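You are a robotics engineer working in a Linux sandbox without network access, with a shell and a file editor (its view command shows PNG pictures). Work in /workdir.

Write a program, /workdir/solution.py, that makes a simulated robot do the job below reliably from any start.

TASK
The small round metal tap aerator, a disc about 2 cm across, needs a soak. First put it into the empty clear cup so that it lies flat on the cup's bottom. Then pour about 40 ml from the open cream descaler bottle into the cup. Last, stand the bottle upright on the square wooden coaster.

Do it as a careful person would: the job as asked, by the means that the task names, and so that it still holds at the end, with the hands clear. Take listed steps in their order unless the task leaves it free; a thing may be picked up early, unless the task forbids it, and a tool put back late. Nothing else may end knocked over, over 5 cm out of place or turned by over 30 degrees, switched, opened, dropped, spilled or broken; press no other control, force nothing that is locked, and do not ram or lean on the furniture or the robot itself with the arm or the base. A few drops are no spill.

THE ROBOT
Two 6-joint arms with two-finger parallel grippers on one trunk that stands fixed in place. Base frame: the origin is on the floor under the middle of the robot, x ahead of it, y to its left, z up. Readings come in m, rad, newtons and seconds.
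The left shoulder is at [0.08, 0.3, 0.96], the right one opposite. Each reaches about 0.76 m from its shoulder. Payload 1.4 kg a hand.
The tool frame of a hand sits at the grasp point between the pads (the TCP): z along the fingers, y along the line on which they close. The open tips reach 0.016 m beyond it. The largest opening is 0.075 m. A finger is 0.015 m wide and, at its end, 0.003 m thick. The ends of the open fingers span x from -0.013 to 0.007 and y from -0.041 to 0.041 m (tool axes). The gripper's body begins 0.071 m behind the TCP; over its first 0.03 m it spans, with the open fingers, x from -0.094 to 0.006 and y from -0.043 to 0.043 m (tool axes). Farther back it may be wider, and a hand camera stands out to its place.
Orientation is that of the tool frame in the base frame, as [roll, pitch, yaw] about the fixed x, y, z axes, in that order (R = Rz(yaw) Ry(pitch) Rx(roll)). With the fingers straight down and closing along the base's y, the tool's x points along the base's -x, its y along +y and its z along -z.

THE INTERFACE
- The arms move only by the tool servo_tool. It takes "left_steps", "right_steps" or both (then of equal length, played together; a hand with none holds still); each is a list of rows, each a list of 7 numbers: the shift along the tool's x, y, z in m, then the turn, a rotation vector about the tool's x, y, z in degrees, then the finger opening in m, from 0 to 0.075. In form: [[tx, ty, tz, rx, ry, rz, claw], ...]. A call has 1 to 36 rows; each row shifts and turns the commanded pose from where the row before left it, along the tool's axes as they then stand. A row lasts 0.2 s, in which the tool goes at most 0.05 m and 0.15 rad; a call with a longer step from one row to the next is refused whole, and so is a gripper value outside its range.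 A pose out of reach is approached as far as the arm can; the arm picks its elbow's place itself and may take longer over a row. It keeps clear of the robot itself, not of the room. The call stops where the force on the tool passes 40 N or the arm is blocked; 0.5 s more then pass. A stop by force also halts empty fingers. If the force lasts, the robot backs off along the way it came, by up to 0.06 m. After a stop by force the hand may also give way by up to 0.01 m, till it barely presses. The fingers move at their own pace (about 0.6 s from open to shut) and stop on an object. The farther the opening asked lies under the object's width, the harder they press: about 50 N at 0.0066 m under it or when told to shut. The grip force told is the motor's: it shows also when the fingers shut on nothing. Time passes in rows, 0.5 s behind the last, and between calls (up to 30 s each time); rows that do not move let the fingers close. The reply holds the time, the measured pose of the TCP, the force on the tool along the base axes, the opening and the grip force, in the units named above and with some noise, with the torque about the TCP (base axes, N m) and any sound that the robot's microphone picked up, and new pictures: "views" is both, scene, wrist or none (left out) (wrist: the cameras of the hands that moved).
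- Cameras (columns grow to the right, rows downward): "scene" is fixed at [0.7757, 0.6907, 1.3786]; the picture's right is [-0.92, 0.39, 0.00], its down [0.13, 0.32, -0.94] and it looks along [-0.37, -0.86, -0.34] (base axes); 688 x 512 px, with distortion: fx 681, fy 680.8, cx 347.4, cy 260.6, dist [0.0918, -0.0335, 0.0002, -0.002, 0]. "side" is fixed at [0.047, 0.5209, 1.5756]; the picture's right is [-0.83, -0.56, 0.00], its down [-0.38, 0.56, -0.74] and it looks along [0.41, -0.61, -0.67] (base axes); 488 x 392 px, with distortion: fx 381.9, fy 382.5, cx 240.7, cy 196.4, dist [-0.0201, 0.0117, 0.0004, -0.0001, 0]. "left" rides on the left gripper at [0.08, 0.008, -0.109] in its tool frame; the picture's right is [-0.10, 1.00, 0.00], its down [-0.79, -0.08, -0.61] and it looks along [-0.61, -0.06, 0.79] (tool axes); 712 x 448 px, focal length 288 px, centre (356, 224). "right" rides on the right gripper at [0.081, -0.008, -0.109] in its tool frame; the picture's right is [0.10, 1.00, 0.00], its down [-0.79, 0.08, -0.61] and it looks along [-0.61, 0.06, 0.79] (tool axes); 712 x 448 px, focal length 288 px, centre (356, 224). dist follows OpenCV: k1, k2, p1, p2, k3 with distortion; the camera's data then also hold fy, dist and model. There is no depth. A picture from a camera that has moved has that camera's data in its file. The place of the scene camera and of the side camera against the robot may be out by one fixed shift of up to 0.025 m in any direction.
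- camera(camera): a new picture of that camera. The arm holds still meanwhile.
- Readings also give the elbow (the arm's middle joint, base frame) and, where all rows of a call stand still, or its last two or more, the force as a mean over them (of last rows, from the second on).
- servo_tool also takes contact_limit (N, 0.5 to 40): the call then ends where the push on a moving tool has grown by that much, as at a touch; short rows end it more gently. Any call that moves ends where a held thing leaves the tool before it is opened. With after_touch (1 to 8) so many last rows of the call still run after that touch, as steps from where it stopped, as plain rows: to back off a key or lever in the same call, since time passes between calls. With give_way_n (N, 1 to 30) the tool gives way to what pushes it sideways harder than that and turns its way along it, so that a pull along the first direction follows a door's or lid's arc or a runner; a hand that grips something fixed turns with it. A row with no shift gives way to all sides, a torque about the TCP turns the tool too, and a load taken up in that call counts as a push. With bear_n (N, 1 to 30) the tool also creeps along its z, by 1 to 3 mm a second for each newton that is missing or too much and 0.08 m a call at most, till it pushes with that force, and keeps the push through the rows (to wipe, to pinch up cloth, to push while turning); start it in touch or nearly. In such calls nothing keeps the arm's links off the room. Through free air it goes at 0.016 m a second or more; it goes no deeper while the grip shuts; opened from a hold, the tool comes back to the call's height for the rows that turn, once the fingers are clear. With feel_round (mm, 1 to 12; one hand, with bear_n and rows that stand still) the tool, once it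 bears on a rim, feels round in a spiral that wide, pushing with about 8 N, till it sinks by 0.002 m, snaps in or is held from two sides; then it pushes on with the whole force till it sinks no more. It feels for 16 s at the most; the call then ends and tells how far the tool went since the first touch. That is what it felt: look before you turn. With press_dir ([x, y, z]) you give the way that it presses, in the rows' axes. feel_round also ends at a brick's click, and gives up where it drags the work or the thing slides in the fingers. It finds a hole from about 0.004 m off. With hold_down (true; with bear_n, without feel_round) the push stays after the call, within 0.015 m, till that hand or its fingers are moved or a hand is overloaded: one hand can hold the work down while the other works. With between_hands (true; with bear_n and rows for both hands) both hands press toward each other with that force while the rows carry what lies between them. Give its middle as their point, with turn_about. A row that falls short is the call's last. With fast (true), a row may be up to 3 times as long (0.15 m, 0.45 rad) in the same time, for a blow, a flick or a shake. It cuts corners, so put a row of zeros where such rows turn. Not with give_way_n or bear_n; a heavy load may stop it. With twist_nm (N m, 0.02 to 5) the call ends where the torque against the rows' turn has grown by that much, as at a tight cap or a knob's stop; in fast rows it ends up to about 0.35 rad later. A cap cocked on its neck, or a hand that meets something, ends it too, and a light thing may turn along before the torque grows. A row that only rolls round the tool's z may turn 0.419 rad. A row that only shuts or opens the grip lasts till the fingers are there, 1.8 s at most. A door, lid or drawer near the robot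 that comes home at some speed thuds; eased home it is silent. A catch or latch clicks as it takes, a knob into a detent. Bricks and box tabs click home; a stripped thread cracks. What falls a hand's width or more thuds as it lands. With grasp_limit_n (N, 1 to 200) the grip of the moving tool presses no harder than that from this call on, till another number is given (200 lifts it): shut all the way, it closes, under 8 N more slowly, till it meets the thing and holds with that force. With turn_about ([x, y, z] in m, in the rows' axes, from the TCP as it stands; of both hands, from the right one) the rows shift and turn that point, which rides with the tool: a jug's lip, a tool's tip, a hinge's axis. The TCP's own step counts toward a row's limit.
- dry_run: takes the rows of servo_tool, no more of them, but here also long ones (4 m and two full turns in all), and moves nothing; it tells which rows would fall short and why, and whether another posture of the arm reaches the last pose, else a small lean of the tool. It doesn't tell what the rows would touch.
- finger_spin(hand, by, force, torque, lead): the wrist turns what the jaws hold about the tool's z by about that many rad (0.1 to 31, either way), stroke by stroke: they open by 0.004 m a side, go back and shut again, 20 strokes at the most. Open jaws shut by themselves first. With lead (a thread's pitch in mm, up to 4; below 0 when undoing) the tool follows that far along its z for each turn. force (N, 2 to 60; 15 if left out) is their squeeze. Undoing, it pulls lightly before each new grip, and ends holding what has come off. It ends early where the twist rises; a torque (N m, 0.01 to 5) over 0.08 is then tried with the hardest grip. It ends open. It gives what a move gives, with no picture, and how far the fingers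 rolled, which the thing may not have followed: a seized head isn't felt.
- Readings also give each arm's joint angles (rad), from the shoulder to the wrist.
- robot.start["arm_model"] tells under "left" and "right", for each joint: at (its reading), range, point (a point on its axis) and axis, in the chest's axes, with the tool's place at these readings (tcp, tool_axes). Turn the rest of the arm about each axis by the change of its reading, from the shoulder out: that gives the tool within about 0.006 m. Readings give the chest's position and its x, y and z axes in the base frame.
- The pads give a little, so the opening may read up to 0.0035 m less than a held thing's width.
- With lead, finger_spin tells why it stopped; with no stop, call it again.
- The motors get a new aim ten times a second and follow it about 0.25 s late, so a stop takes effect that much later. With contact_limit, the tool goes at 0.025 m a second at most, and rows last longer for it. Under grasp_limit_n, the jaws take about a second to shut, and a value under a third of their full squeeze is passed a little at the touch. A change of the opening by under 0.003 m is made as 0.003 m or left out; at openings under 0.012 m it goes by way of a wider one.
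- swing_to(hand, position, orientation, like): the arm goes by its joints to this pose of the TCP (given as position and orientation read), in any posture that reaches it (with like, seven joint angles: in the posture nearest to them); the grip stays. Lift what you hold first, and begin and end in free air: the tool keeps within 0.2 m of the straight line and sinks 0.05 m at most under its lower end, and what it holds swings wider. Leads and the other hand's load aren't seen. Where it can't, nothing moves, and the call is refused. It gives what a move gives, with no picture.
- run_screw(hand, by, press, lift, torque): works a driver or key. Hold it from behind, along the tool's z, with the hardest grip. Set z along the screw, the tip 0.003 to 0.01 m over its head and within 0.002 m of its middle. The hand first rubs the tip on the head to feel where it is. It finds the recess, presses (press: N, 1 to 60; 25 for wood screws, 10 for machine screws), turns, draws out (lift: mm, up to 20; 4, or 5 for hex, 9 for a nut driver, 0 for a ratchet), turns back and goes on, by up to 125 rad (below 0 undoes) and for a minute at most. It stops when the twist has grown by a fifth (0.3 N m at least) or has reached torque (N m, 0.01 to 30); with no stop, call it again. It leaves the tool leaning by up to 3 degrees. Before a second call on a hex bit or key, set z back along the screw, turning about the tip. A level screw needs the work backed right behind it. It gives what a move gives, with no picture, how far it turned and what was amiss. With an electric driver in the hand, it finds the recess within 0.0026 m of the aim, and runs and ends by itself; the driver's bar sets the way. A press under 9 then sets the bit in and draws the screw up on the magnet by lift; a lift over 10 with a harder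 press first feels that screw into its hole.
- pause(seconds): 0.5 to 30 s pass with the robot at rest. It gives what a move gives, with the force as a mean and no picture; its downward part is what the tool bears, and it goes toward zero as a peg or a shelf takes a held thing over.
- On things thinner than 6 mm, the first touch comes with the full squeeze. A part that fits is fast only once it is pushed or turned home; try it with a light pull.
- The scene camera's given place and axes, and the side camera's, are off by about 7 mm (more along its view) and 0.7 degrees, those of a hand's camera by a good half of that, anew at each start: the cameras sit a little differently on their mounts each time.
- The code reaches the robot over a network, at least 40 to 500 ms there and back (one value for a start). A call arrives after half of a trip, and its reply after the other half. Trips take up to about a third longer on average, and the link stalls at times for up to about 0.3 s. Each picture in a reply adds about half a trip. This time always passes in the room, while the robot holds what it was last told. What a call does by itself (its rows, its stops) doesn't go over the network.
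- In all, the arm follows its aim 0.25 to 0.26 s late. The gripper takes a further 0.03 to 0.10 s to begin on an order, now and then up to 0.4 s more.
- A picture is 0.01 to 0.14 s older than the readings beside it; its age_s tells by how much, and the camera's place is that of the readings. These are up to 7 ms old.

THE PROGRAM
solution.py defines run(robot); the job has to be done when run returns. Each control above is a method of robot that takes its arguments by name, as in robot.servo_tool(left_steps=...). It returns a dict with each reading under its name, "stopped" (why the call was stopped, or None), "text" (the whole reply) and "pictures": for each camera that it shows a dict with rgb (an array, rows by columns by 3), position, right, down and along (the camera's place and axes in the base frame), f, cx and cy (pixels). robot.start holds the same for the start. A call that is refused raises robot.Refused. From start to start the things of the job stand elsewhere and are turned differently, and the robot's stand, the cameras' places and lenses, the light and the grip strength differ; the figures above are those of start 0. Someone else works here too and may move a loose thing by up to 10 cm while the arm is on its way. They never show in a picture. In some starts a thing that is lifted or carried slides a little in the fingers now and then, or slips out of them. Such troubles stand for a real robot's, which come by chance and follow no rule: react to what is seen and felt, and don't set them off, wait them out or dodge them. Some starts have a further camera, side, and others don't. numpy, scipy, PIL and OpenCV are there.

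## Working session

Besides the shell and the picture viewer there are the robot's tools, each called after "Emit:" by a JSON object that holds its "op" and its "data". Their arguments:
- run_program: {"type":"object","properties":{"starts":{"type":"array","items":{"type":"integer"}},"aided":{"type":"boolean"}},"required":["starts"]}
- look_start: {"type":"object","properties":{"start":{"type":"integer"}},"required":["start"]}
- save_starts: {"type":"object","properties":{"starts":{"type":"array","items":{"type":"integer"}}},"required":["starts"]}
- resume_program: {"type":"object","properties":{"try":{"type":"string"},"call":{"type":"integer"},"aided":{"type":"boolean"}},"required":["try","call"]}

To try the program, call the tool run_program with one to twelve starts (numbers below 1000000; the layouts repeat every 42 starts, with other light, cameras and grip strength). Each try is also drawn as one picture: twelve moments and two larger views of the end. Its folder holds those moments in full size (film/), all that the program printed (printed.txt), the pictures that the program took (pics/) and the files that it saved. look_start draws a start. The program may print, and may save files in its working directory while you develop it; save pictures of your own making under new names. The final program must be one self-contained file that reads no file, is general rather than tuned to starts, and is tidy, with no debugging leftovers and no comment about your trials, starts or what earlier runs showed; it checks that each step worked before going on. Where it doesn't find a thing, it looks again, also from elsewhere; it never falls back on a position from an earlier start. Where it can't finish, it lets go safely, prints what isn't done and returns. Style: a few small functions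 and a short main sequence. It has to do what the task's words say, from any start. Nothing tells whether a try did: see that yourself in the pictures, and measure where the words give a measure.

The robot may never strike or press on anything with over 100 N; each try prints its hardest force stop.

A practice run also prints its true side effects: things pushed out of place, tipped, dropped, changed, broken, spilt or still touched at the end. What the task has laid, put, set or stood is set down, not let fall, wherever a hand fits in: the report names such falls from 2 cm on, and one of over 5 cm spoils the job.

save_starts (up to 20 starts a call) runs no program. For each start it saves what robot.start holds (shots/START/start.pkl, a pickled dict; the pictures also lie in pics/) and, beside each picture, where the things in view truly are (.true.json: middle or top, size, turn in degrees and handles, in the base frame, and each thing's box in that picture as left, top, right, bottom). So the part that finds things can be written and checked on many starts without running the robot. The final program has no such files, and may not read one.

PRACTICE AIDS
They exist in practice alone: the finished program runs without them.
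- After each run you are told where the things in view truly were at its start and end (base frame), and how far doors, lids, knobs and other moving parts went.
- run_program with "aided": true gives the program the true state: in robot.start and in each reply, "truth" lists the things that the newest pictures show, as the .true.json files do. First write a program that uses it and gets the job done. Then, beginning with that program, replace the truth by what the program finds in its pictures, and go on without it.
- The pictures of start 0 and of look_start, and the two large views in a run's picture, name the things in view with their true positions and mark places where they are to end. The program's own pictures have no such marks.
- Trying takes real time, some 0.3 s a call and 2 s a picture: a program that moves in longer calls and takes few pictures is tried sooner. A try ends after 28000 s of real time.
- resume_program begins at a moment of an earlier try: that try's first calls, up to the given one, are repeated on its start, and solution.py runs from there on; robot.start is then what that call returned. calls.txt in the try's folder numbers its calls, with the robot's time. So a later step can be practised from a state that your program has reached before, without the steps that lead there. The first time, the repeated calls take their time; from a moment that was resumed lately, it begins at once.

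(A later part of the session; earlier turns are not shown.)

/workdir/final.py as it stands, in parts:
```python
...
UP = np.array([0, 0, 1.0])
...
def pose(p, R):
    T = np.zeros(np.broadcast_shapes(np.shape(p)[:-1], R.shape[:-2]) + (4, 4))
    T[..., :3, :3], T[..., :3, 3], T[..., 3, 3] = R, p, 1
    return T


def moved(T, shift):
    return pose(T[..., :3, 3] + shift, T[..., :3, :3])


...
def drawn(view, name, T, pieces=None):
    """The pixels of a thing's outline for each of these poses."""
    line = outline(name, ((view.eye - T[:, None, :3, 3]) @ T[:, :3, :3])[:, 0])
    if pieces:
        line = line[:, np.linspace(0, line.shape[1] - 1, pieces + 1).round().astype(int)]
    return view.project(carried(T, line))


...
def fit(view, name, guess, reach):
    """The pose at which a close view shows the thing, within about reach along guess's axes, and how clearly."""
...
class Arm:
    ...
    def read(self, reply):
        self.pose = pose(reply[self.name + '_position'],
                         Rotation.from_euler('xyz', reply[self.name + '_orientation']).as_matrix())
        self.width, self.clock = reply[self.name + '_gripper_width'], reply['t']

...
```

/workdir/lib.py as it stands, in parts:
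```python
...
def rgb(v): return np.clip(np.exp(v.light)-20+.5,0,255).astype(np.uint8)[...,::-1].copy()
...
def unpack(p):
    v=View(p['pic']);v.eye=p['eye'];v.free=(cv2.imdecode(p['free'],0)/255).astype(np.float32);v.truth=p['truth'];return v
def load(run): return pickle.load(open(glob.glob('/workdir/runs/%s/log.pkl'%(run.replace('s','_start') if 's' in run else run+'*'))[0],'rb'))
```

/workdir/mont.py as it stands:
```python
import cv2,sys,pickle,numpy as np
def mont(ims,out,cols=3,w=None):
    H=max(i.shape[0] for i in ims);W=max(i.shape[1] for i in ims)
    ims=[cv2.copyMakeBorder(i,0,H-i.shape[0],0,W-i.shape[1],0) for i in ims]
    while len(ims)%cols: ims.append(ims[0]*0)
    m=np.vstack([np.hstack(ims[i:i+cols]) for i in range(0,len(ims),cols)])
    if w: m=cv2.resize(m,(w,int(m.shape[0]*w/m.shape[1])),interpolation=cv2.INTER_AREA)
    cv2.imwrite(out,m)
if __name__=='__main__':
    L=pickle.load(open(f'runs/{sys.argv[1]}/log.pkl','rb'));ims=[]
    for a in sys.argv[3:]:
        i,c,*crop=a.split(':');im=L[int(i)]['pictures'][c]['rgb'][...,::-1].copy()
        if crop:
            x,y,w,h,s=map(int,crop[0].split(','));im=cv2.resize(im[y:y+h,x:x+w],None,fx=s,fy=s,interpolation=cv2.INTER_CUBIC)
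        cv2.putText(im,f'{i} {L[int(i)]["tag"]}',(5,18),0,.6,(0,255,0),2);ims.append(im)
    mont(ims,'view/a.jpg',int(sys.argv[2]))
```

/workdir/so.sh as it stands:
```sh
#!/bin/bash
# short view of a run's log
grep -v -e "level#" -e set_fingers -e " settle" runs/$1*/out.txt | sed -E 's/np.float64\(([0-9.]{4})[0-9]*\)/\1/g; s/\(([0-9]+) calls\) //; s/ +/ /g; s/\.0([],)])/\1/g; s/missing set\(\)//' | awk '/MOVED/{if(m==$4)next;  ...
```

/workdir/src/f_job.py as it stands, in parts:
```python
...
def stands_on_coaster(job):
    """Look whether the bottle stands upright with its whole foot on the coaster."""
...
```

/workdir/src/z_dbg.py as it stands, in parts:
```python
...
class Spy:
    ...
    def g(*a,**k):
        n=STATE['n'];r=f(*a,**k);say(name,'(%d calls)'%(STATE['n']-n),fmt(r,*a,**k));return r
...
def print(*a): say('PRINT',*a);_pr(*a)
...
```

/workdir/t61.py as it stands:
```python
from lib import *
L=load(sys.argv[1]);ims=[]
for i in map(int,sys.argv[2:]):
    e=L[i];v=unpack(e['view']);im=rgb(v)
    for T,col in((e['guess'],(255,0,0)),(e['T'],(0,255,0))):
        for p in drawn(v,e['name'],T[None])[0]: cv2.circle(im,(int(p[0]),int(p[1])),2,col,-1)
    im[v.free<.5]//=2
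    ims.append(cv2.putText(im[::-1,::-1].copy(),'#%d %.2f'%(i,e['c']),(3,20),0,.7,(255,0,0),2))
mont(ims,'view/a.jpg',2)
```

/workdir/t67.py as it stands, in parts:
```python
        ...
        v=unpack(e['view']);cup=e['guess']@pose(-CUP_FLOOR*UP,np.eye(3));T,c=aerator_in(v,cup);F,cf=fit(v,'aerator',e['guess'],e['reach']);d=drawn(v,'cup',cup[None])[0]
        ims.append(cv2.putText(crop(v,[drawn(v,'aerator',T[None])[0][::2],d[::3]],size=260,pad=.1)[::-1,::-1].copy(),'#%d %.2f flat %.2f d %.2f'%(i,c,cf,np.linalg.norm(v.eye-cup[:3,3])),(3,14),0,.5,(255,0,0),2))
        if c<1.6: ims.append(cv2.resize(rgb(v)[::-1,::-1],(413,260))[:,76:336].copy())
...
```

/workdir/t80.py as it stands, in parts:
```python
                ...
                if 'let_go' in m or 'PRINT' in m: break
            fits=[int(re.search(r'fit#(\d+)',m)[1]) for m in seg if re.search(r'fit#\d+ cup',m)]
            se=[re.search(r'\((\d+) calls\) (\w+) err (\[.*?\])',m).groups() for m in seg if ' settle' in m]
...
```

View /workdir/view/a.jpg

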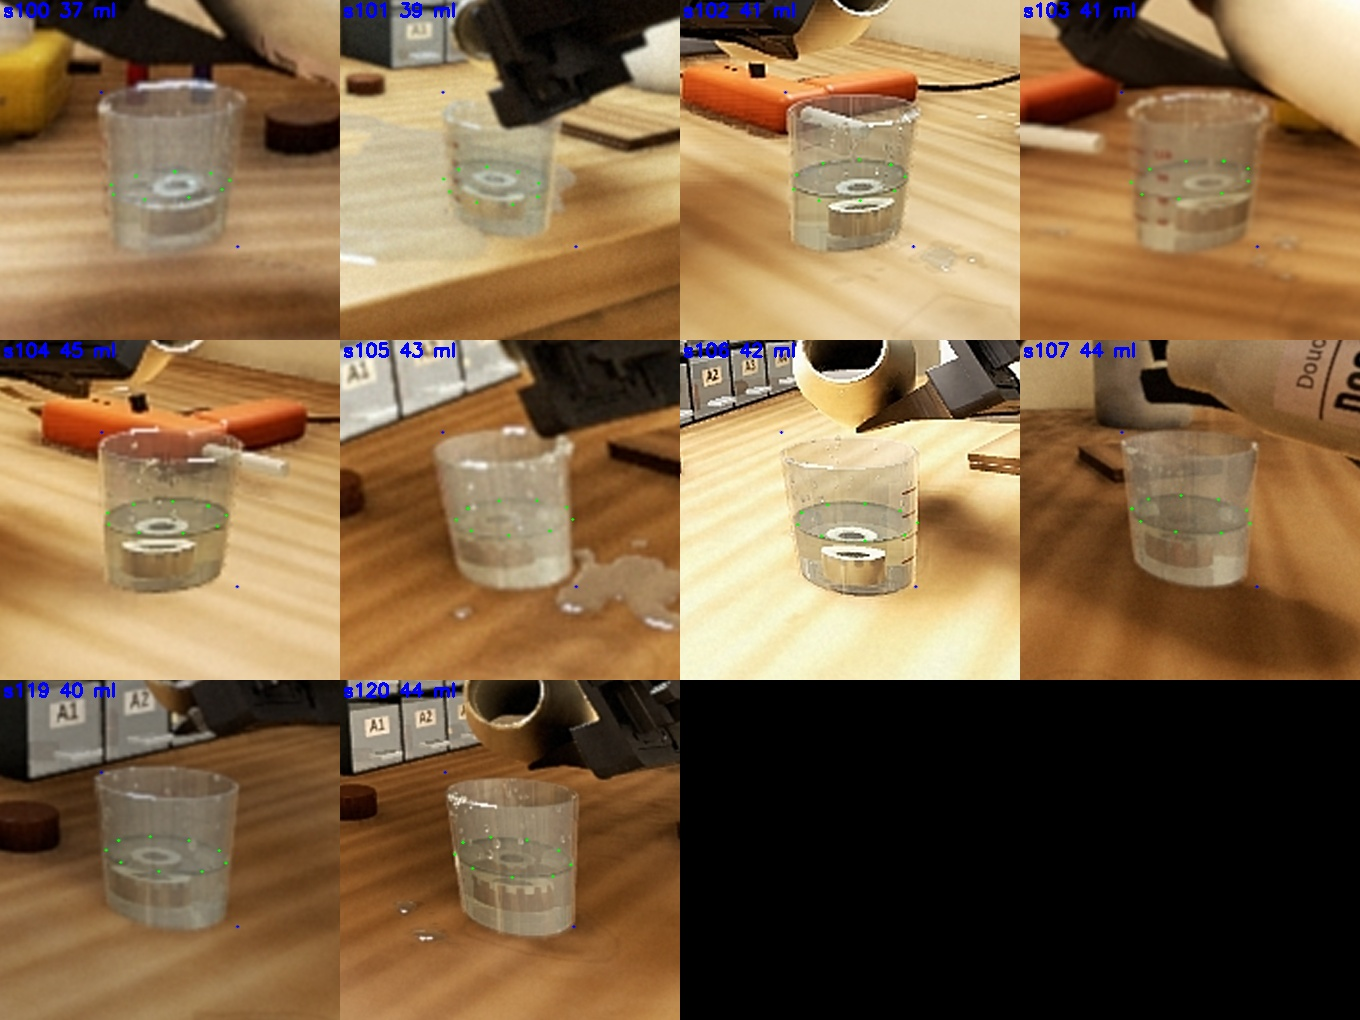

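```bash
cd /workdir; ./so.sh 063_start101 200 | grep -v -e camera_offset -e plan_watched | awk '$1>=314' | head -36; python3 t61.py 063s101 24 25 26 29 99 100; sed -n '/^def fit/,/^class Gauge/p' src/c_vis.py
```

```text
314 499.8 glance#101 {'cup': (0.54, 0.08), 'coaster': (0.625, -0.125), 'bottle': (0.56, -0.225)} 
315 499.8 fit#102 bottle 2.23 moved [-17.1 2.2 -0. ] lean [0.3 0.7] 
319 512.5 fit#103 bottle 2.15 moved [4.1 3. 2.6] lean [-5.8 -1.6] 
323 521.0 take bottle grip [60. 0. 28.]
324 521.0 fit#104 held bottle 1.38 moved [-0.3 1.3 -6. ] lean [-3.9 -1. ] 
324 521.0 check_grip grip [65.4 1.4 30.5] [ -0.7 -30.5]
325 527.7 travel right to [ 0.597 -0.002 1.022] 52/59 err [-0.1 -3.9 12.4]
328 531.8 fit#105 held bottle 1.76 moved [-3. -1.7 5.2] lean [-11.6 28.7] 
328 531.8 check_grip grip [63.7 0.4 24.6] [ 1.1 -26.3]
329 531.8 fit#106 cup 1.56 moved [-2.7 0.5 5.1] lean [-1.7 -2.3] 
334 546.0 travel left to [0.429 0.255 1.025] -16/48 err [ 0.2 0.1 12.6]
336 548.8 fit#107 cup 1.28 moved [-2.8 3.7 6.1] lean [-4.5 -4.1] 
337 548.8 fit#108 mouth 2.30 moved [ 9.2 -18.3 3.8] lean [-21.5 44.9] 
337 548.8 lip_error [-4.1 -4.3 3. ]
393 601.5 PRINT The cup holds about 39 ml.
394 604.3 travel left to [0.3 0.33 1.14] -20/43 err [ 1.5 -0.3 2.7]
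397 617.8 travel right to [ 0.496 -0.18 1.01 ] -41/37 err [-2.3 1.6 0.2]
398 617.8 fit#135 coaster 3.78 moved [ 7. -0.5 1.4] lean [-2.8 0.8] 
399 626.0 travel right to [ 0.648 -0.135 1.029] 15/63 err [-6.6 -1.3 -5.9]
402 626.0 glance#136 {'cup': (0.54, 0.08), 'coaster': (0.625, -0.13)} 
403 626.0 fit#137 held bottle 1.56 moved [ 1.7 0.6 -1.5] lean [ 0.4 -1.7] 
403 626.0 check_grip grip [64.2 0.6 26.8] [ -0.6 -28. ]
414 647.9 touch_down right err [ 3.7 1. -2.6] bias [ 1.9 1.2 -11.9]
415 649.9 let_go {}
417 652.1 fit#138 bottle 2.19 moved [ 2.5 -0.5 3.5] lean [-1.5 -0.8] 
418 656.8 travel right to [ 0.3 -0.33 1.14] 20/43 err [ 0. -1.5 6.9]
421 668.0 travel right to [ 0.593 -0.053 0.995] 7/48 err [ 0.3 -1.6 11.1]
422 668.0 fit#139 bottle 2.08 moved [-1.6 3.5 1.8] lean [-2.4 -1.3] 
423 668.0 fit#140 coaster 2.74 moved [-30.4 1.4 -2.3] lean [-1.9 2.5] 
424 676.9 travel right to [ 0.3 -0.33 1.14] 20/43 err [ 2.1 -1.8 3.4]
425 679.2 stands_on_coaster (np.False_, [None, None])
425 679.2 prepare risk 0.76 side -1 take [ 0.646 -0.131 0.972] 16/62 put None
427 684.7 travel right to [ 0.571 -0.153 1.022] 16/48 err [-2.8 -2.2 10.3]
430 684.7 glance#141 {'cup': (0.545, 0.08), 'bottle': (0.64, -0.12)} missing {'coaster'}
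431 684.7 fit#142 bottle 2.08 moved [ 3.1 -4.8 1. ] lean [1.2 1.2] 
435 697.2 fit#143 bottle 2.31 moved [-1.8 1. 1.8] lean [-1.4 -1.2] 
def fit(view, name, guess, reach):
    """The pose at which a close view shows the thing, within about reach along guess's axes, and how clearly."""
    radius, height = np.max(PROFILES.get(name, [(0.055, 0.012)]), 0)
    middle = guess[:3, 3] + height / 2 * guess[:3, 2]

    def poses(changes):
        R = guess[:3, :3] @ turn(changes[..., 3:] * [1, 1, 0]) @ about(UP, changes[..., 5])
        return pose(middle + changes[..., :3] - height / 2 * R[..., 2], R)

    def doubt(changes):
        return ((changes[..., :3] @ guess[:3, :3] / reach) ** 2).sum(-1) / 2 + 4 * (changes[..., 3:5] ** 2).sum(-1)

    def score(changes, blur=1):
        return likeness(view, name, poses(changes), blur) - doubt(changes)

    ray = middle - view.eye
    depth, across = np.linalg.norm(ray), np.cross(ray, guess[:3, 2])
    shifts = np.array([3, 3, 1.5 * depth / max(radius, height / 2)]) * depth / view.focal[0]
    steps = np.diag([0, 0, 0, 0.12, 0.12, 0.16])
    steps[:3, :3] = [shift * v / np.linalg.norm(v) for shift, v in zip(shifts, (across, np.cross(across, ray), ray))]
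    spans, spin = [np.arange(-n, n + 1) for n in np.max(reach) // shifts + 1], [5] * (name == 'coaster')
    tries = np.stack(np.meshgrid(*spans, 0, 0, range(10 if spin else 1), indexing='ij'), -1) @ steps
    scores, near = np.full(tries.shape[:-1], -np.inf), doubt(tries) < 0.8
    scores[near] = score(tries[near], 2)
    peaks = near & (scores == ndimage.maximum_filter(scores, (3, 3, 1, 1, 1, 3)))
    starts = tries[peaks][scores[peaks].argsort()[-6 if spin else -14:]]
    steps = steps[[0, 1, 2, 3, 4] + spin] / 3
    best = max((climb(score, start, steps, 4) for start in starts), key=lambda found: found[1])
    change, clearness = climb(score, best[0], steps, 9)
    return poses(change), clearness + doubt(change)


def aerator_in(view, cup, may_lie=True):
    """The aerator's pose in the cup, lying or on its edge, whichever the view shows more clearly, and how clearly."""
    middle, toward = (cup @ [0, 0, CUP_FLOOR + 0.0107, 1])[:3], np.arctan2(*(view.eye - cup[:3, 3])[1::-1])
    wall = drawn(view, 'cup', cup[None])[0].round().astype(np.int32)
    cv2.polylines(view.free, [wall[:13], wall[24:37]], False, 0, 7)
    fits = [fit(view, 'aerator', cup @ pose(CUP_FLOOR * UP, np.eye(3)), (0.02, 0.02, 0.005))]
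    for yaw in toward + rad(np.arange(-75, 76, 30)):
        guess = pose(middle - 0.006 * heading(yaw), cup[:3, :3] @ aim(yaw, np.pi / 2))
        seen, clearness = fit(view, 'aerator', guess, (0.005, 0.018, 0.018))
        if distance((seen @ [0, 0, 0.006, 1])[:3], middle) < 0.019:
            fits.append((seen, clearness - 0.2))  # of several fits, one is often good by chance
    return max(fits if may_lie else fits[1:] or fits, key=lambda found: found[1])


class Gauge:
```

View /workdir/view/a.jpg

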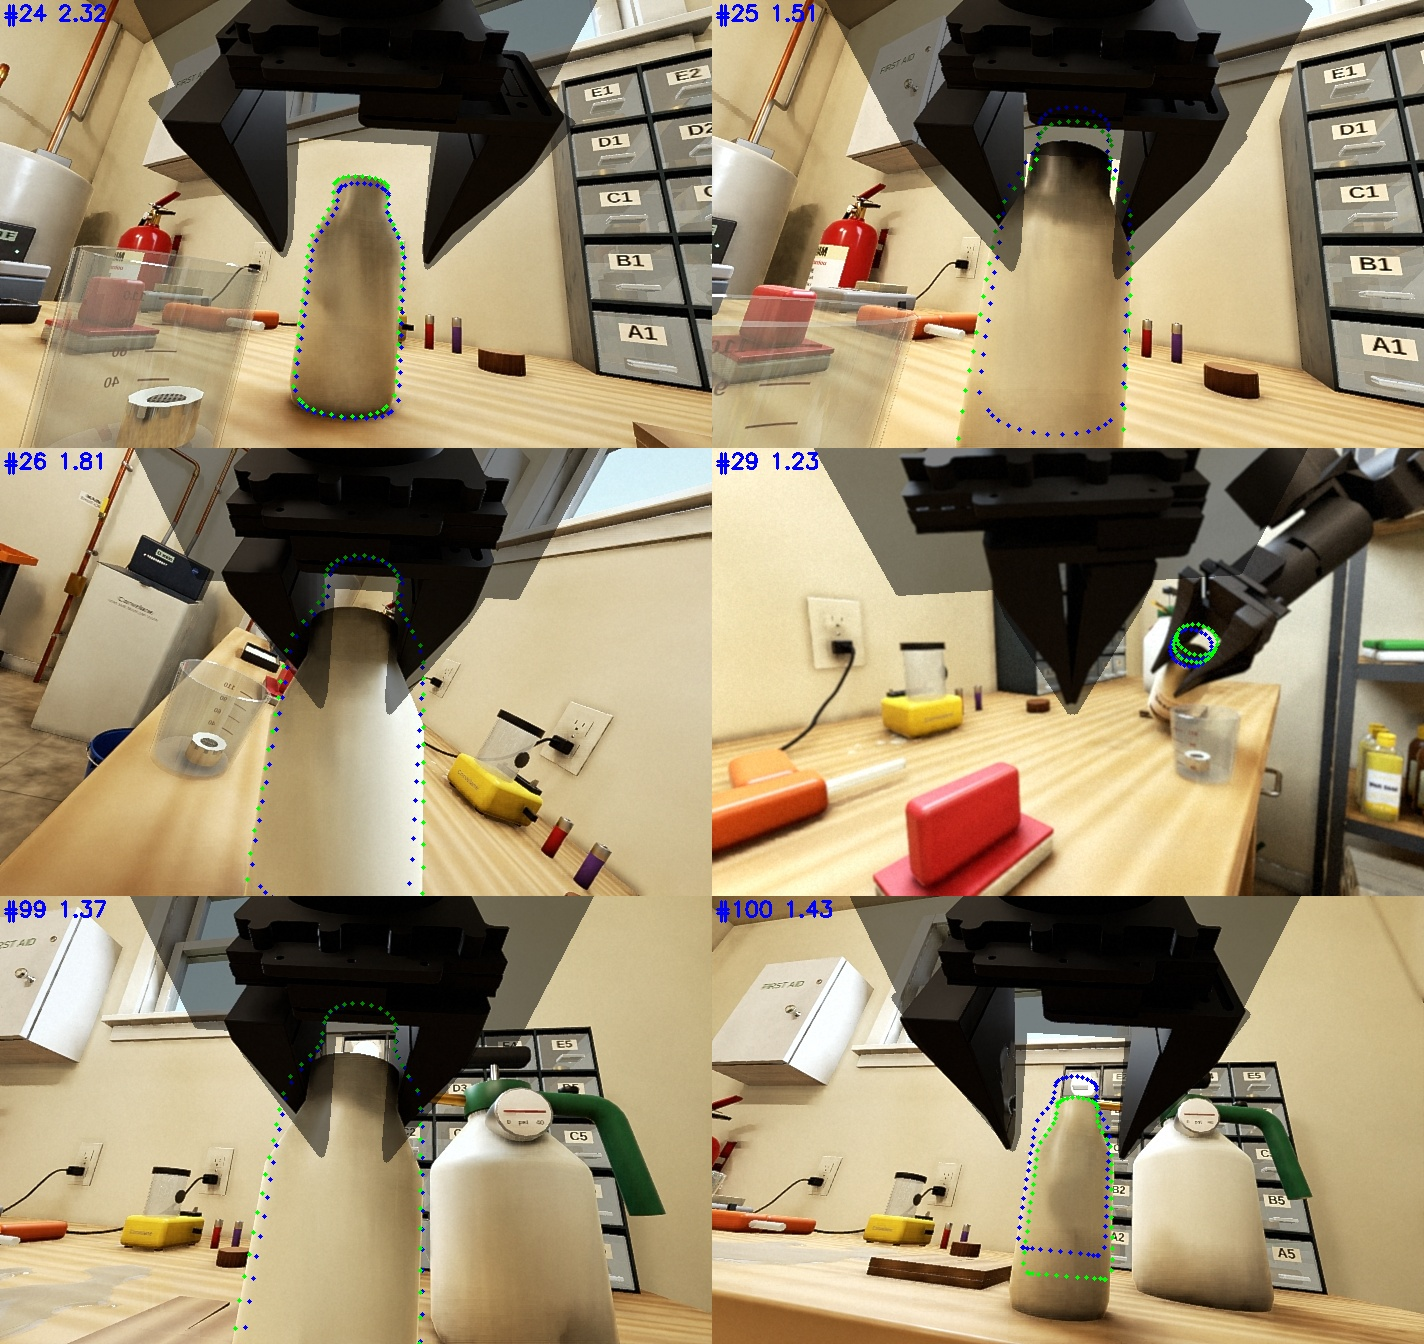

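```bash
cd /workdir; awk '$1>=116 && $1<=126 || $1>=319 && $1<=328 || $1>=431 && $1<=470' runs/063_start101/out.txt | grep -v -e plan_watched -e camera_offset | cut -c1-170; cat > t84.py <<'E'
import glob,re,numpy as np
for f in sorted(glob.glob('runs/0[4-6]*/out.txt')):
    L=open(f).read().split('\n');o=[]
    for i,l in enumerate(L):
        m=re.search(r' take .*\) bottle grip \[(.*)\]',l)
        if m:
            w=[x for x in L[:i] if 'set_fingers' in x][-1].split()[-1];g=np.array(m[1].split(),float)
            o.append('| w%d %d/%d:'%(float(w)*1e3,g[0],g[2]))
        m=re.search(r'held bottle (\S+)',l)
        if m: c=m[1]
        m=re.search(r'check_grip.*grip \[(.*?)\]',l)
        if m: g=np.array(m[1].split(),float);o.append('%d/%d(%.1f)'%(g[0],g[2],float(c)))
        if 'PRINT' in l and ('slipped' in l or 'shifted' in l): o.append('!'+l.split()[-5])
    if o: print(f[5:17].replace('_start','s').strip('/o'),' '.join(o))
E
python3 t84.py | tail -42
```

```text
116 243.1 fit#24 bottle 2.32 moved [1.9 3.  2.4] lean [-5.  -2.5] 
117 246.0 settle (1 calls) right err [0.2 1.3 2.4] bias [ 1.4  1.3 -3.6]
118 248.6 set_fingers (1 calls) right 0.000 -> 0.0563
120 251.4 settle (2 calls) right err [ 0.6  1.7 -3.7] bias [ 0.2  0.  18.7]
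120 251.4 take (14 calls) bottle grip [64.7  0.  24.5]
121 251.4 fit#25 held bottle 1.51 moved [-11.7  -3.4 -12.2] lean [ 0.7 -1. ] 
121 251.4 check_grip (1 calls) grip [80.4  1.6 17.8] [ -1.4 -21.7]
122 255.9 travel (1 calls) right to [0.598 0.004 1.029] 59/68 err [-3.2 -1.4 -3.2]
124 259.1 settle (1 calls) right err [-3.6 -3.7  0.8] bias [ 0.   0.  18.7]
125 259.1 fit#26 held bottle 1.81 moved [-2.9 -9.6  3.5] lean [-11.4  29.4] 
125 259.1 check_grip (1 calls) grip [84.9 -1.1  8.6] [  0.9 -17.8]
126 259.1 fit#27 cup 1.50 moved [-5.   3.1  2.8] lean [-1.6 -2.6] 
319 512.5 fit#103 bottle 2.15 moved [4.1 3.  2.6] lean [-5.8 -1.6] 
320 515.4 settle (1 calls) right err [-1.  -1.   1.9] bias [2.1 1.6 2.8]
321 518.2 set_fingers (1 calls) right 0.000 -> 0.0563
323 521.0 settle (2 calls) right err [-0.2 -0.7 -2.9] bias [ 2.2  2.1 13.6]
323 521.0 take (14 calls) bottle grip [60.  0. 28.]
324 521.0 fit#104 held bottle 1.38 moved [-0.3  1.3 -6. ] lean [-3.9 -1. ] 
324 521.0 check_grip (1 calls) grip [65.4  1.4 30.5] [ -0.7 -30.5]
325 527.7 travel (1 calls) right to [ 0.597 -0.002  1.022] 52/59 err [-0.1 -3.9 12.4]
327 531.8 settle (1 calls) right err [-1.8 -3.  -1.2] bias [ 0.   0.  13.6]
328 531.8 fit#105 held bottle 1.76 moved [-3.  -1.7  5.2] lean [-11.6  28.7] 
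328 531.8 check_grip (1 calls) grip [63.7  0.4 24.6] [  1.1 -26.3]
431 684.7 fit#142 bottle 2.08 moved [ 3.1 -4.8  1. ] lean [1.2 1.2] 
434 697.2 settle (2 calls) right err [-0.7  0.6  1.7] bias [3.  0.2 0.3]
435 697.2 fit#143 bottle 2.31 moved [-1.8  1.   1.8] lean [-1.4 -1.2] 
438 701.9 settle (3 calls) right err [-0.8 -0.6 -3.7] bias [-0.3 -0.4 -9.5]
439 704.3 set_fingers (1 calls) right 0.000 -> 0.0563
442 707.9 settle (3 calls) right err [-0.3  0.6  2.1] bias [ 2.4 -0.1 17.3]
442 707.9 take (17 calls) bottle grip [48.5  0.  27.3]
443 713.0 travel (1 calls) right to [ 0.503 -0.18   1.01 ] -41/37 err [-1.3 -1.2 17.4]
444 713.0 fit#144 coaster 3.62 moved [-3.2  3.3  3. ] lean [-2.7 -0.3] 
445 722.1 travel (1 calls) right to [ 0.638 -0.132  1.016] 16/60 err [-3.6  0.3 14.3]
448 722.1 glance#145 {'cup': (0.545, 0.075), 'coaster': (0.625, -0.125)} missing set()
449 722.1 fit#146 held bottle 1.25 moved [ 3.5  1.3 -1.5] lean [-0.2  0.3] 
449 722.1 check_grip (1 calls) grip [47.9  0.3 31.3] [ -0.2 -30.3]
451 733.0 settle (2 calls) right err [-0.7 -0.6  3. ] bias [ 2.1 -0.6  2.1]
461 744.7 touch_down (10 calls) right err [ 3.9  1.2 -2.1] bias [  2.9   0.7 -10.8]
462 746.7 set_fingers (1 calls) right 0.075 -> 0.0750
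462 746.7 let_go (1 calls) {}
464 748.7 fit#147 bottle 2.10 moved [ 0.4 -1.   2.4] lean [-1.5 -0.6] 
465 753.3 travel (1 calls) right to [ 0.3  -0.33  1.14] 20/43 err [ 1.8 -0.4  6.1]
466 755.1 set_fingers (1 calls) right 0.075 -> 0.0750
467 758.9 set_fingers (1 calls) right 0.000 -> 0.0000
468 763.2 travel (1 calls) right to [ 0.588 -0.051  0.995] 7/48 err [-0.8  0.8 12.3]
469 763.2 fit#148 bottle 2.28 moved [-3.4  3.6  1.5] lean [-1.6 -0.4] 
470 763.2 fit#149 coaster 3.56 moved [-28.2  -1.3  -0.1] lean [-2.8 -1.6] Traceback (most recent call last):
  File "/workdir/t84.py", line 12, in <module>
    if m: g=np.array(m[1].split(),float);o.append('%d/%d(%.1f)'%(g[0],g[2],float(c)))
                                                                                 ^
NameError: name 'c' is not defined
```

```bash
cd /workdir; ./so.sh 063_start101 170 | grep -v -e plan_watched -e camera_offset | awk '$1>470 && $1<530'; sed -i 's/o=\[\]$/o=[];c=0/' t84.py; python3 t84.py | tail -36; python3 t61.py 063s101 104 137 139 140 146 149
```

```text
471 771.9 travel right to [ 0.3 -0.33 1.14] 20/43 err [ 2.2 -3. 3.1]
472 774.1 stands_on_coaster (np.False_, [None, None])
472 774.1 prepare risk 0.76 side -1 take [ 0.639 -0.129 0.972] 16/62 put None
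474 779.6 travel right to [ 0.564 -0.151 1.022] 16/48 err [-3.2 -2.8 7.5]
477 779.6 glance#150 {'cup': (0.545, 0.08), 'bottle': (0.635, -0.12)} missing {'coaster'}
478 779.6 fit#151 bottle 1.96 moved [ 4.2 -3.4 1.2] lean [0.4 0.5] 
482 792.5 fit#152 bottle 2.51 moved [2.3 0.3 1. ] lean [-4.4 -1.6] 
488 803.3 take bottle grip [56.8 0. 29.6]
489 808.4 travel right to [ 0.5 -0.177 1.01 ] -41/37 err [-1.9 -1.2 19.5]
490 808.4 fit#153 coaster 3.65 moved [-0.3 0.5 3.5] lean [-2.4 1. ] 
491 816.9 travel right to [ 0.643 -0.13 1.024] 16/57 err [-5.7 -0.5 14.8]
494 816.9 glance#154 {'cup': (0.545, 0.08), 'coaster': (0.625, -0.125)} 
495 816.9 fit#155 held bottle 0.72 moved [ 4.7 -4. 0.9] lean [-2.3 1.3] 
495 816.9 PRINT Taking a fresh look, since the bottle has shifted in the fingers
497 829.2 travel left to [0.3 0.33 1.14] -20/43 err [ 1.8 -0.1 6.1]
499 835.0 TEXT heard: thud, thud [0.8, -0.7, 1.9] [1.1, 1, 0.4]
499 835.0 TEXT stopped in row 15 (right hand): the held thing left the tool; the commanded pose is now the measured one [0.8, -0.7, 1.9] [1.1, 1, 0.4]
499 835.0 PRINT Taking a fresh look, since something slipped out of the right hand
500 836.5 travel left to [0.3 0.33 1.14] -20/43 err [ 1.7 -0.4 6.4]
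502 841.2 travel right to [ 0.3 -0.33 1.14] 20/43 err [0. 0.4 6.4]
515 855.6 survey#156 {'coaster': (0.64, -0.135), 'pad': (0.625, 0.257), 'pad end': (0.625, 0.293), 'cap': (0.865, -0.035), 'cup': (0.545, 0.07), 'sprayer': (0.705, -0.36)
516 874.4 travel left to [0.3 0.2 1.08] -5/21 err [-0.1 0.2 5.4]
518 876.6 survey#157 {'coaster': (0.64, -0.14), 'pad': (0.625, 0.252), 'pad end': (0.625, 0.288), 'cap': (0.865, -0.035), 'cup': (0.545, 0.07), 'sprayer': (0.705, -0.36)}
519 881.7 travel right to [ 0.3 -0.2 1.08] 5/21 err [-0.7 0.1 5.9]
521 883.9 survey#158 {'coaster': (0.64, -0.135), 'pad': (0.63, 0.252), 'pad end': (0.63, 0.288), 'cap': (0.87, -0.03), 'cup': (0.545, 0.07), 'sprayer': (0.705, -0.36)} mi
522 890.5 travel left to [0.44 0.16 1.1 ] -19/30 err [-0.5 0.5 8. ]
524 893.5 survey#159 {'pad': (0.63, 0.252), 'pad end': (0.63, 0.288), 'coaster': (0.64, -0.14), 'cap': (0.875, -0.04), 'cup': (0.55, 0.065), 'sprayer': (0.705, -0.36)} mi
525 899.6 travel right to [ 0.44 -0.16 1.1 ] 19/30 err [ 0.8 -1. 7.9]
527 902.7 survey#160 {'coaster': (0.64, -0.14), 'pad': (0.63, 0.252), 'pad end': (0.63, 0.288), 'cap': (0.875, -0.035), 'cup': (0.55, 0.07), 'sprayer': (0.705, -0.36)} mi
527 902.7 survey#161 {'coaster': (0.64, -0.14), 'pad': (0.63, 0.252), 'pad end': (0.63, 0.288), 'cap': (0.875, -0.035), 'cup': (0.55, 0.07), 'sprayer': (0.705, -0.36)} mi
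527 902.7 PRINT Taking a fresh look, since the bottle is not to be seen
528 907.0 travel left to [0.3 0.33 1.14] -20/43 err [ 0.2 -0.3 5.8]
048s16 | w37 112/59: 107/65(0.0) | w57 71/20: 74/17(0.0) 75/18(0.0) 76/21(0.0)
048s17 | w57 60/23: 64/20(0.0) 65/21(0.0) 65/19(0.0)
048s18 | w56 66/23: 64/19(0.0) 65/20(0.0) 64/26(0.0)
048s19 | w58 59/23: 64/26(0.0) 66/22(0.0) 65/22(0.0) | w56 59/31: 62/28(0.0)
048s22 | w59 59/24: 59/26(0.0) 57/23(0.0) 57/23(0.0)
048s3 | w59 70/21: 68/22(0.0) 78/18(0.0) 79/19(0.0)
048s5 | w58 60/23: 62/21(0.0) 65/32(0.0) 66/28(0.0)
051s23 | w59 58/30: 58/29(3.0) 59/32(2.3) 60/32(1.9)
051s26 | w58 69/22: 72/24(2.4) 72/26(2.2) 71/27(1.8)
051s27 | w58 58/25: 61/23(1.6) 63/19(3.2) 60/24(2.1) 59/26(3.2) 60/28(1.6) 60/28(3.3) 71/20(2.5) | w56 57/31: 76/40(2.4)
051s29 | w58 57/27: 58/30(1.4) 57/28(1.6) 57/28(1.5)
051s31 | w36 123/6: 124/7(3.0) | w57 75/23: 75/22(3.1) 78/24(2.8) 78/25(3.0)
051s46 | w56 69/22: 63/24(2.4) 64/21(2.6) 64/23(2.7)
051s49 | w56 59/24: 54/16(2.3) 55/18(2.3) 55/18(2.4)
051s51 | w36 124/6: 125/3(3.0) | w59 75/22: 77/20(2.0) 75/20(2.4) 76/20(2.4)
051s53 | w57 53/24: 54/22(2.7) 56/24(3.0) 55/28(1.8)
051s62 | w37 110/65: 104/71(2.6) | w58 69/24: 69/27(1.9) 67/28(2.0) 67/31(1.8)
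062s32 | w56 56/26: 54/19(1.2) 59/21(3.1) 59/22(1.6)
062s33 | w58 66/23: 67/23(2.4) 67/22(2.7) 68/22(2.4)
062s34 | w56 60/26: 59/25(2.5) 58/31(2.7) 51/39(1.2)
062s35 | w37 112/38: 113/38(2.8) | w35 116/30: 119/25(2.9)
062s37 | w59 58/25: 59/26(1.7) 61/28(1.6) 60/25(1.4)
062s38 | w37 126/5: 124/7(3.1) | w59 83/17: 83/17(3.0) 82/18(2.9) 83/19(3.2)
062s39 | w37 125/-11: 126/-12(2.7) !out | w57 54/25: 62/28(1.3) 62/19(2.9) 61/20(1.3)
062s40 | w57 75/21: 78/13(1.9) 79/19(1.3) 76/21(2.5)
062s41 | w37 128/13: 128/10(2.1) | w58 71/21: 73/18(2.3) 78/19(2.6) 76/19(2.6) | w56 56/30: 54/33(2.2)
063s100 | w37 109/61: 103/72(2.9) | w59 63/24: 63/30(1.9) 67/21(2.0) 66/22(2.7) | w57 57/30: 57/29(1.7)
063s101 | w56 64/24: 80/17(1.5) 84/8(1.8) 86/3(1.4) | w56 60/28: 65/30(1.4) 63/24(1.8) 64/26(1.6) | w56 48/27: 47/31(1.2) | w56 56/29: !has !out
063s102 !out | w56 62/24: 62/23(2.0) 62/24(1.9) 60/28(1.8)
063s103 | w58 69/21: 70/27(2.4) 73/19(2.7) 73/23(2.1) | w56 57/32: 59/29(1.9)
063s104 | w37 110/65: 106/67(3.2) | w58 66/26: 65/27(2.2) 66/27(1.8) 64/23(2.8)
063s105 !out | w37 108/63: 107/65(2.8) | w57 75/23: 83/26(3.1) 84/33(3.7) 82/47(3.4)
063s106 | w58 60/24: 63/26(1.5) 60/23(2.0) 59/23(1.6)
063s107 | w58 54/28: 54/28(2.9) 52/31(2.9) 55/27(2.7)
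063s119 | w36 122/32: 124/35(3.0) | w56 83/16: 86/13(2.3) 86/14(3.0) 85/15(2.8)
063s120 | w58 59/24: 58/23(2.5) 58/25(2.8) 58/22(3.2)
```

View /workdir/view/a.jpg

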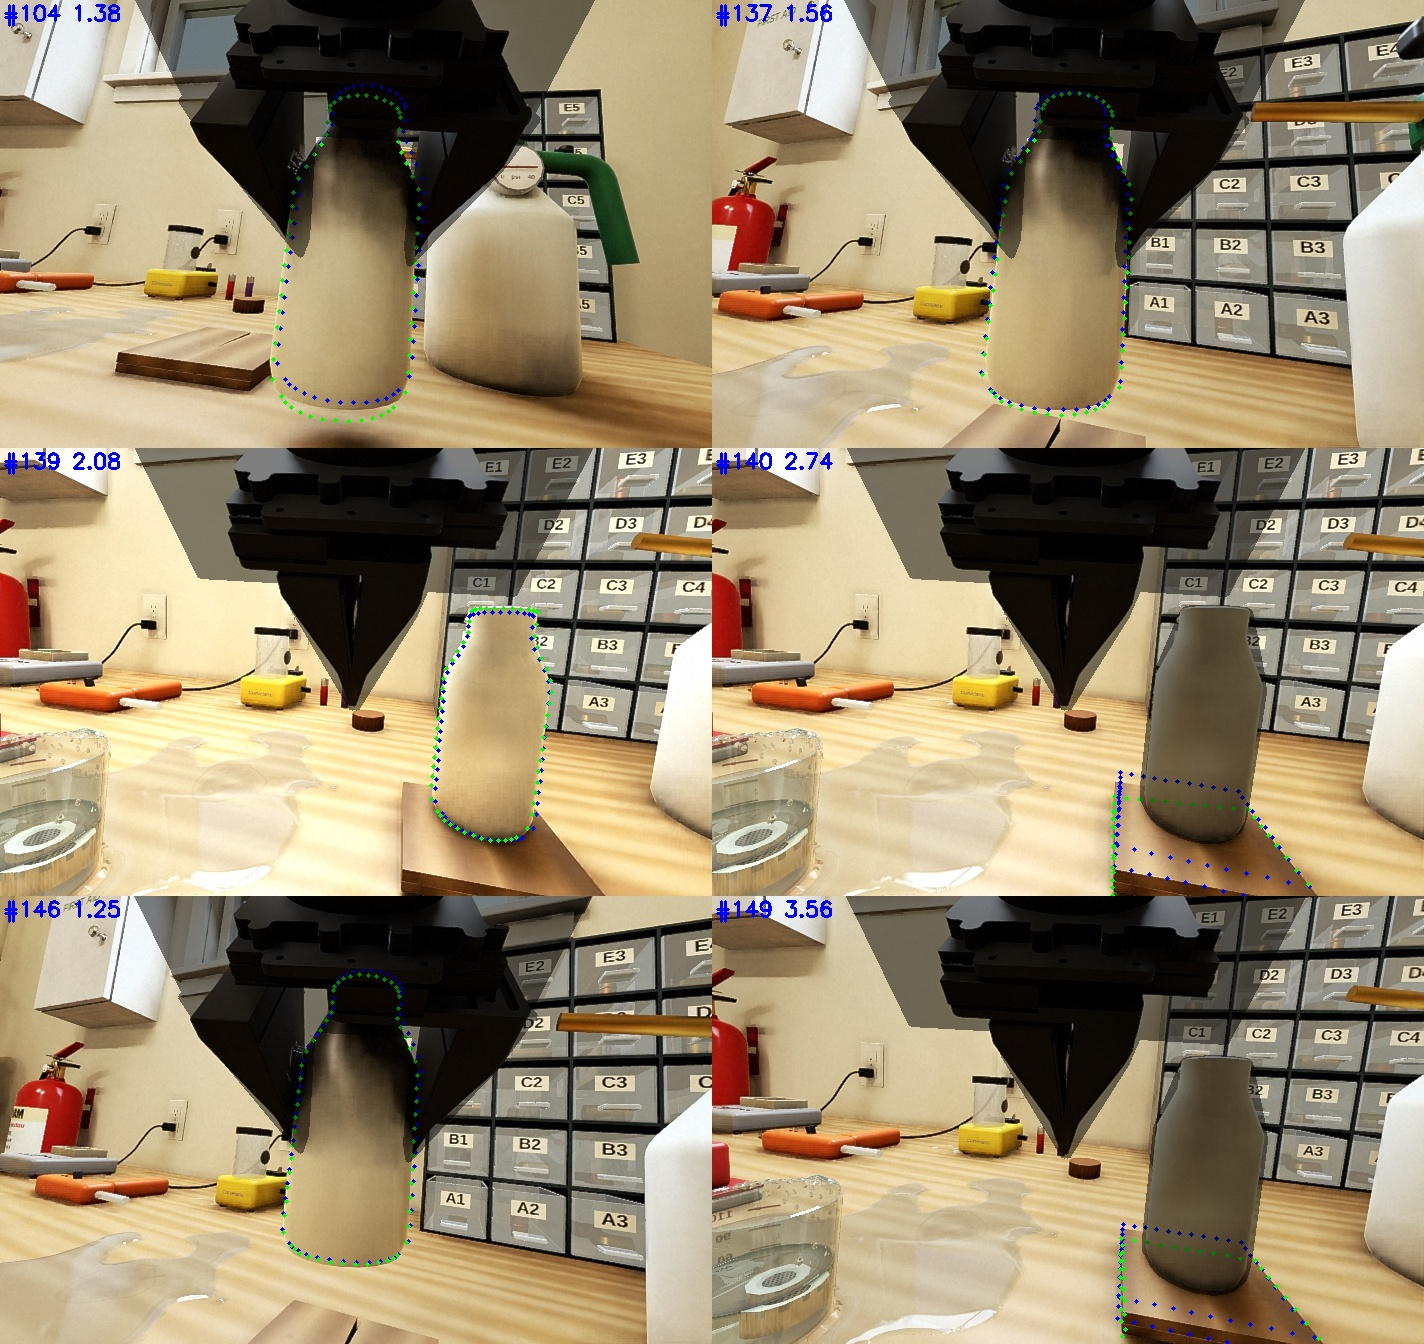

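```bash
cd /workdir; grep -c "stands_on_coaster.*False" runs/0[4-6]*/out.txt | grep -v ":0"; cat > t85.py <<'E'
from lib import *
import re
for f in sorted(glob.glob('runs/06[23]*/out.txt')+glob.glob('runs/051*/out.txt')):
    L=open(f).read().split('\n');G=None
    for i,l in enumerate(L):
        if 'stands_on_coaster' in l:
            k=[int(re.search(r'fit#(\d+)',m)[1]) for m in L[:i] if re.search(r'fit#\d+ coaster',m)][-1]
            G=G or pickle.load(open(f.replace('out.txt','log.pkl'),'rb'));e=G[k];v=unpack(e['view']);b=moved(e['guess'],.012*UP)
            T,c=fit(v,'coaster',e['guess'],(.018,.018,.006))
            print(f[5:17],'old %.1f'%e['c'],(np.linalg.solve(e['T'],b)[:2,3]*1e3).round(),'new %.1f'%c,(np.linalg.solve(T,b)[:2,3]*1e3).round(),flush=True)
E
timeout 300 python3 t85.py & cat > t86.py <<'E'
from lib import *
L=load('063s101');ims=[]
for i,w in((25,.048),(26,.04),(99,.038),(155,.056)):
    e=L[i];v=unpack(e['view']);A=e['arms'][-1];g=e['guess']
    h=np.linalg.solve(g,A)[2,3];sunk=max(np.interp(w,[.036,.054,.055],[.122,.095,0])-h,0)
    g=g@pose(-sunk*UP,np.eye(3));T,c=fit(v,'held bottle',g,(0.012,0.005,0.02))
    print(i,h,sunk,c,np.linalg.solve(T,A)[:3,3]);im=rgb(v)
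    for X,col in((g,(255,0,0)),(T,(0,255,0))):
        for p in drawn(v,'bottle',X[None])[0]: cv2.circle(im,(int(p[0]),int(p[1])),2,col,-1)
    ims.append(cv2.putText(im[::-1,::-1].copy(),'#%d %.2f'%(i,c),(3,20),0,.7,(255,0,0),2))
mont(ims,'view/a.jpg',2)
E
python3 t86.py; wait
```

```text
runs/045_start19/out.txt:1
runs/045_start20/out.txt:1
runs/045_start28/out.txt:1
runs/063_start100/out.txt:1
runs/063_start101/out.txt:2
051_start23/ old 2.2 [ 5. -1.] new 2.2 [ 5. -1.]
051_start26/ old 3.2 [1. 4.] new 3.2 [1. 4.]
25 0.06891626676577282 0.03508373323422717 2.05649995803833 [0.0191 0.0001 0.0934]
26 0.0813481330024161 0.034651866997583894 2.861140727996826 [ 0.0223 -0.0009  0.1102]
99 0.08341487618321922 0.03558512381678078 2.3810861110687256 [0.0264 0.0001 0.1119]
155 0.06389203606383893 0 0.7224472165107727 [0.0055 0.0029 0.0628]
051_start27/ old 3.0 [  5. -11.] new 3.0 [  4. -11.]
051_start29/ old 3.8 [11.  4.] new 3.8 [10.  5.]
051_start31/ old 2.8 [ 5. -3.] new 2.9 [2. 5.]
051_start46/ old 2.8 [-15.  -0.] new 2.7 [-13.   0.]
051_start49/ old 1.7 [13. -3.] new 1.8 [10. -3.]
051_start51/ old 2.3 [ -6. -12.] new 2.2 [ -6. -12.]
051_start53/ old 2.9 [ 4. -5.] new 2.9 [ 4. -5.]
051_start62/ old 1.9 [  9. -16.] new 1.9 [ 8. -9.]
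062_start32/ old 3.4 [-11.  -8.] new 3.4 [-11.  -8.]
062_start33/ old 3.4 [5. 1.] new 3.4 [5. 1.]
062_start34/ old 3.5 [13. -1.] new 3.5 [13. -2.]
062_start37/ old 3.3 [ 0. -5.] new 3.3 [ 0. -5.]
062_start38/ old 3.0 [ 1. -2.] new 3.0 [ 1. -2.]
062_start39/ old 3.9 [ 4. -7.] new 3.9 [ 4. -7.]
062_start40/ old 3.4 [12. 10.] new 3.4 [11. 10.]
062_start41/ old 2.3 [ 6. -9.] new 2.5 [ 8. -3.]
063_start100 old 2.6 [-10. -22.] new 1.9 [  1. -19.]
063_start100 old 3.2 [6. 1.] new 3.2 [6. 1.]
063_start101 old 2.7 [31. -3.] new 2.4 [14. -3.]
063_start101 old 3.6 [29.  0.] new 3.3 [10.  0.]
063_start102 old 3.4 [-18.   3.] new 3.5 [-18.   3.]
063_start103 old 3.5 [  9. -10.] new 3.5 [ 9. -9.]
063_start104 old 2.5 [14.  2.] new 2.5 [14.  2.]
063_start105 old 1.6 [-4.  2.] new 1.6 [-3. -3.]
063_start106 old 3.9 [-9. -2.] new 4.2 [-10.  -9.]
063_start107 old 2.7 [5. 4.] new 2.8 [5. 4.]
063_start119 old 3.8 [12. 10.] new 3.7 [12. 10.]
063_start120 old 1.6 [16. -2.] new 1.4 [ 2. -1.]
```

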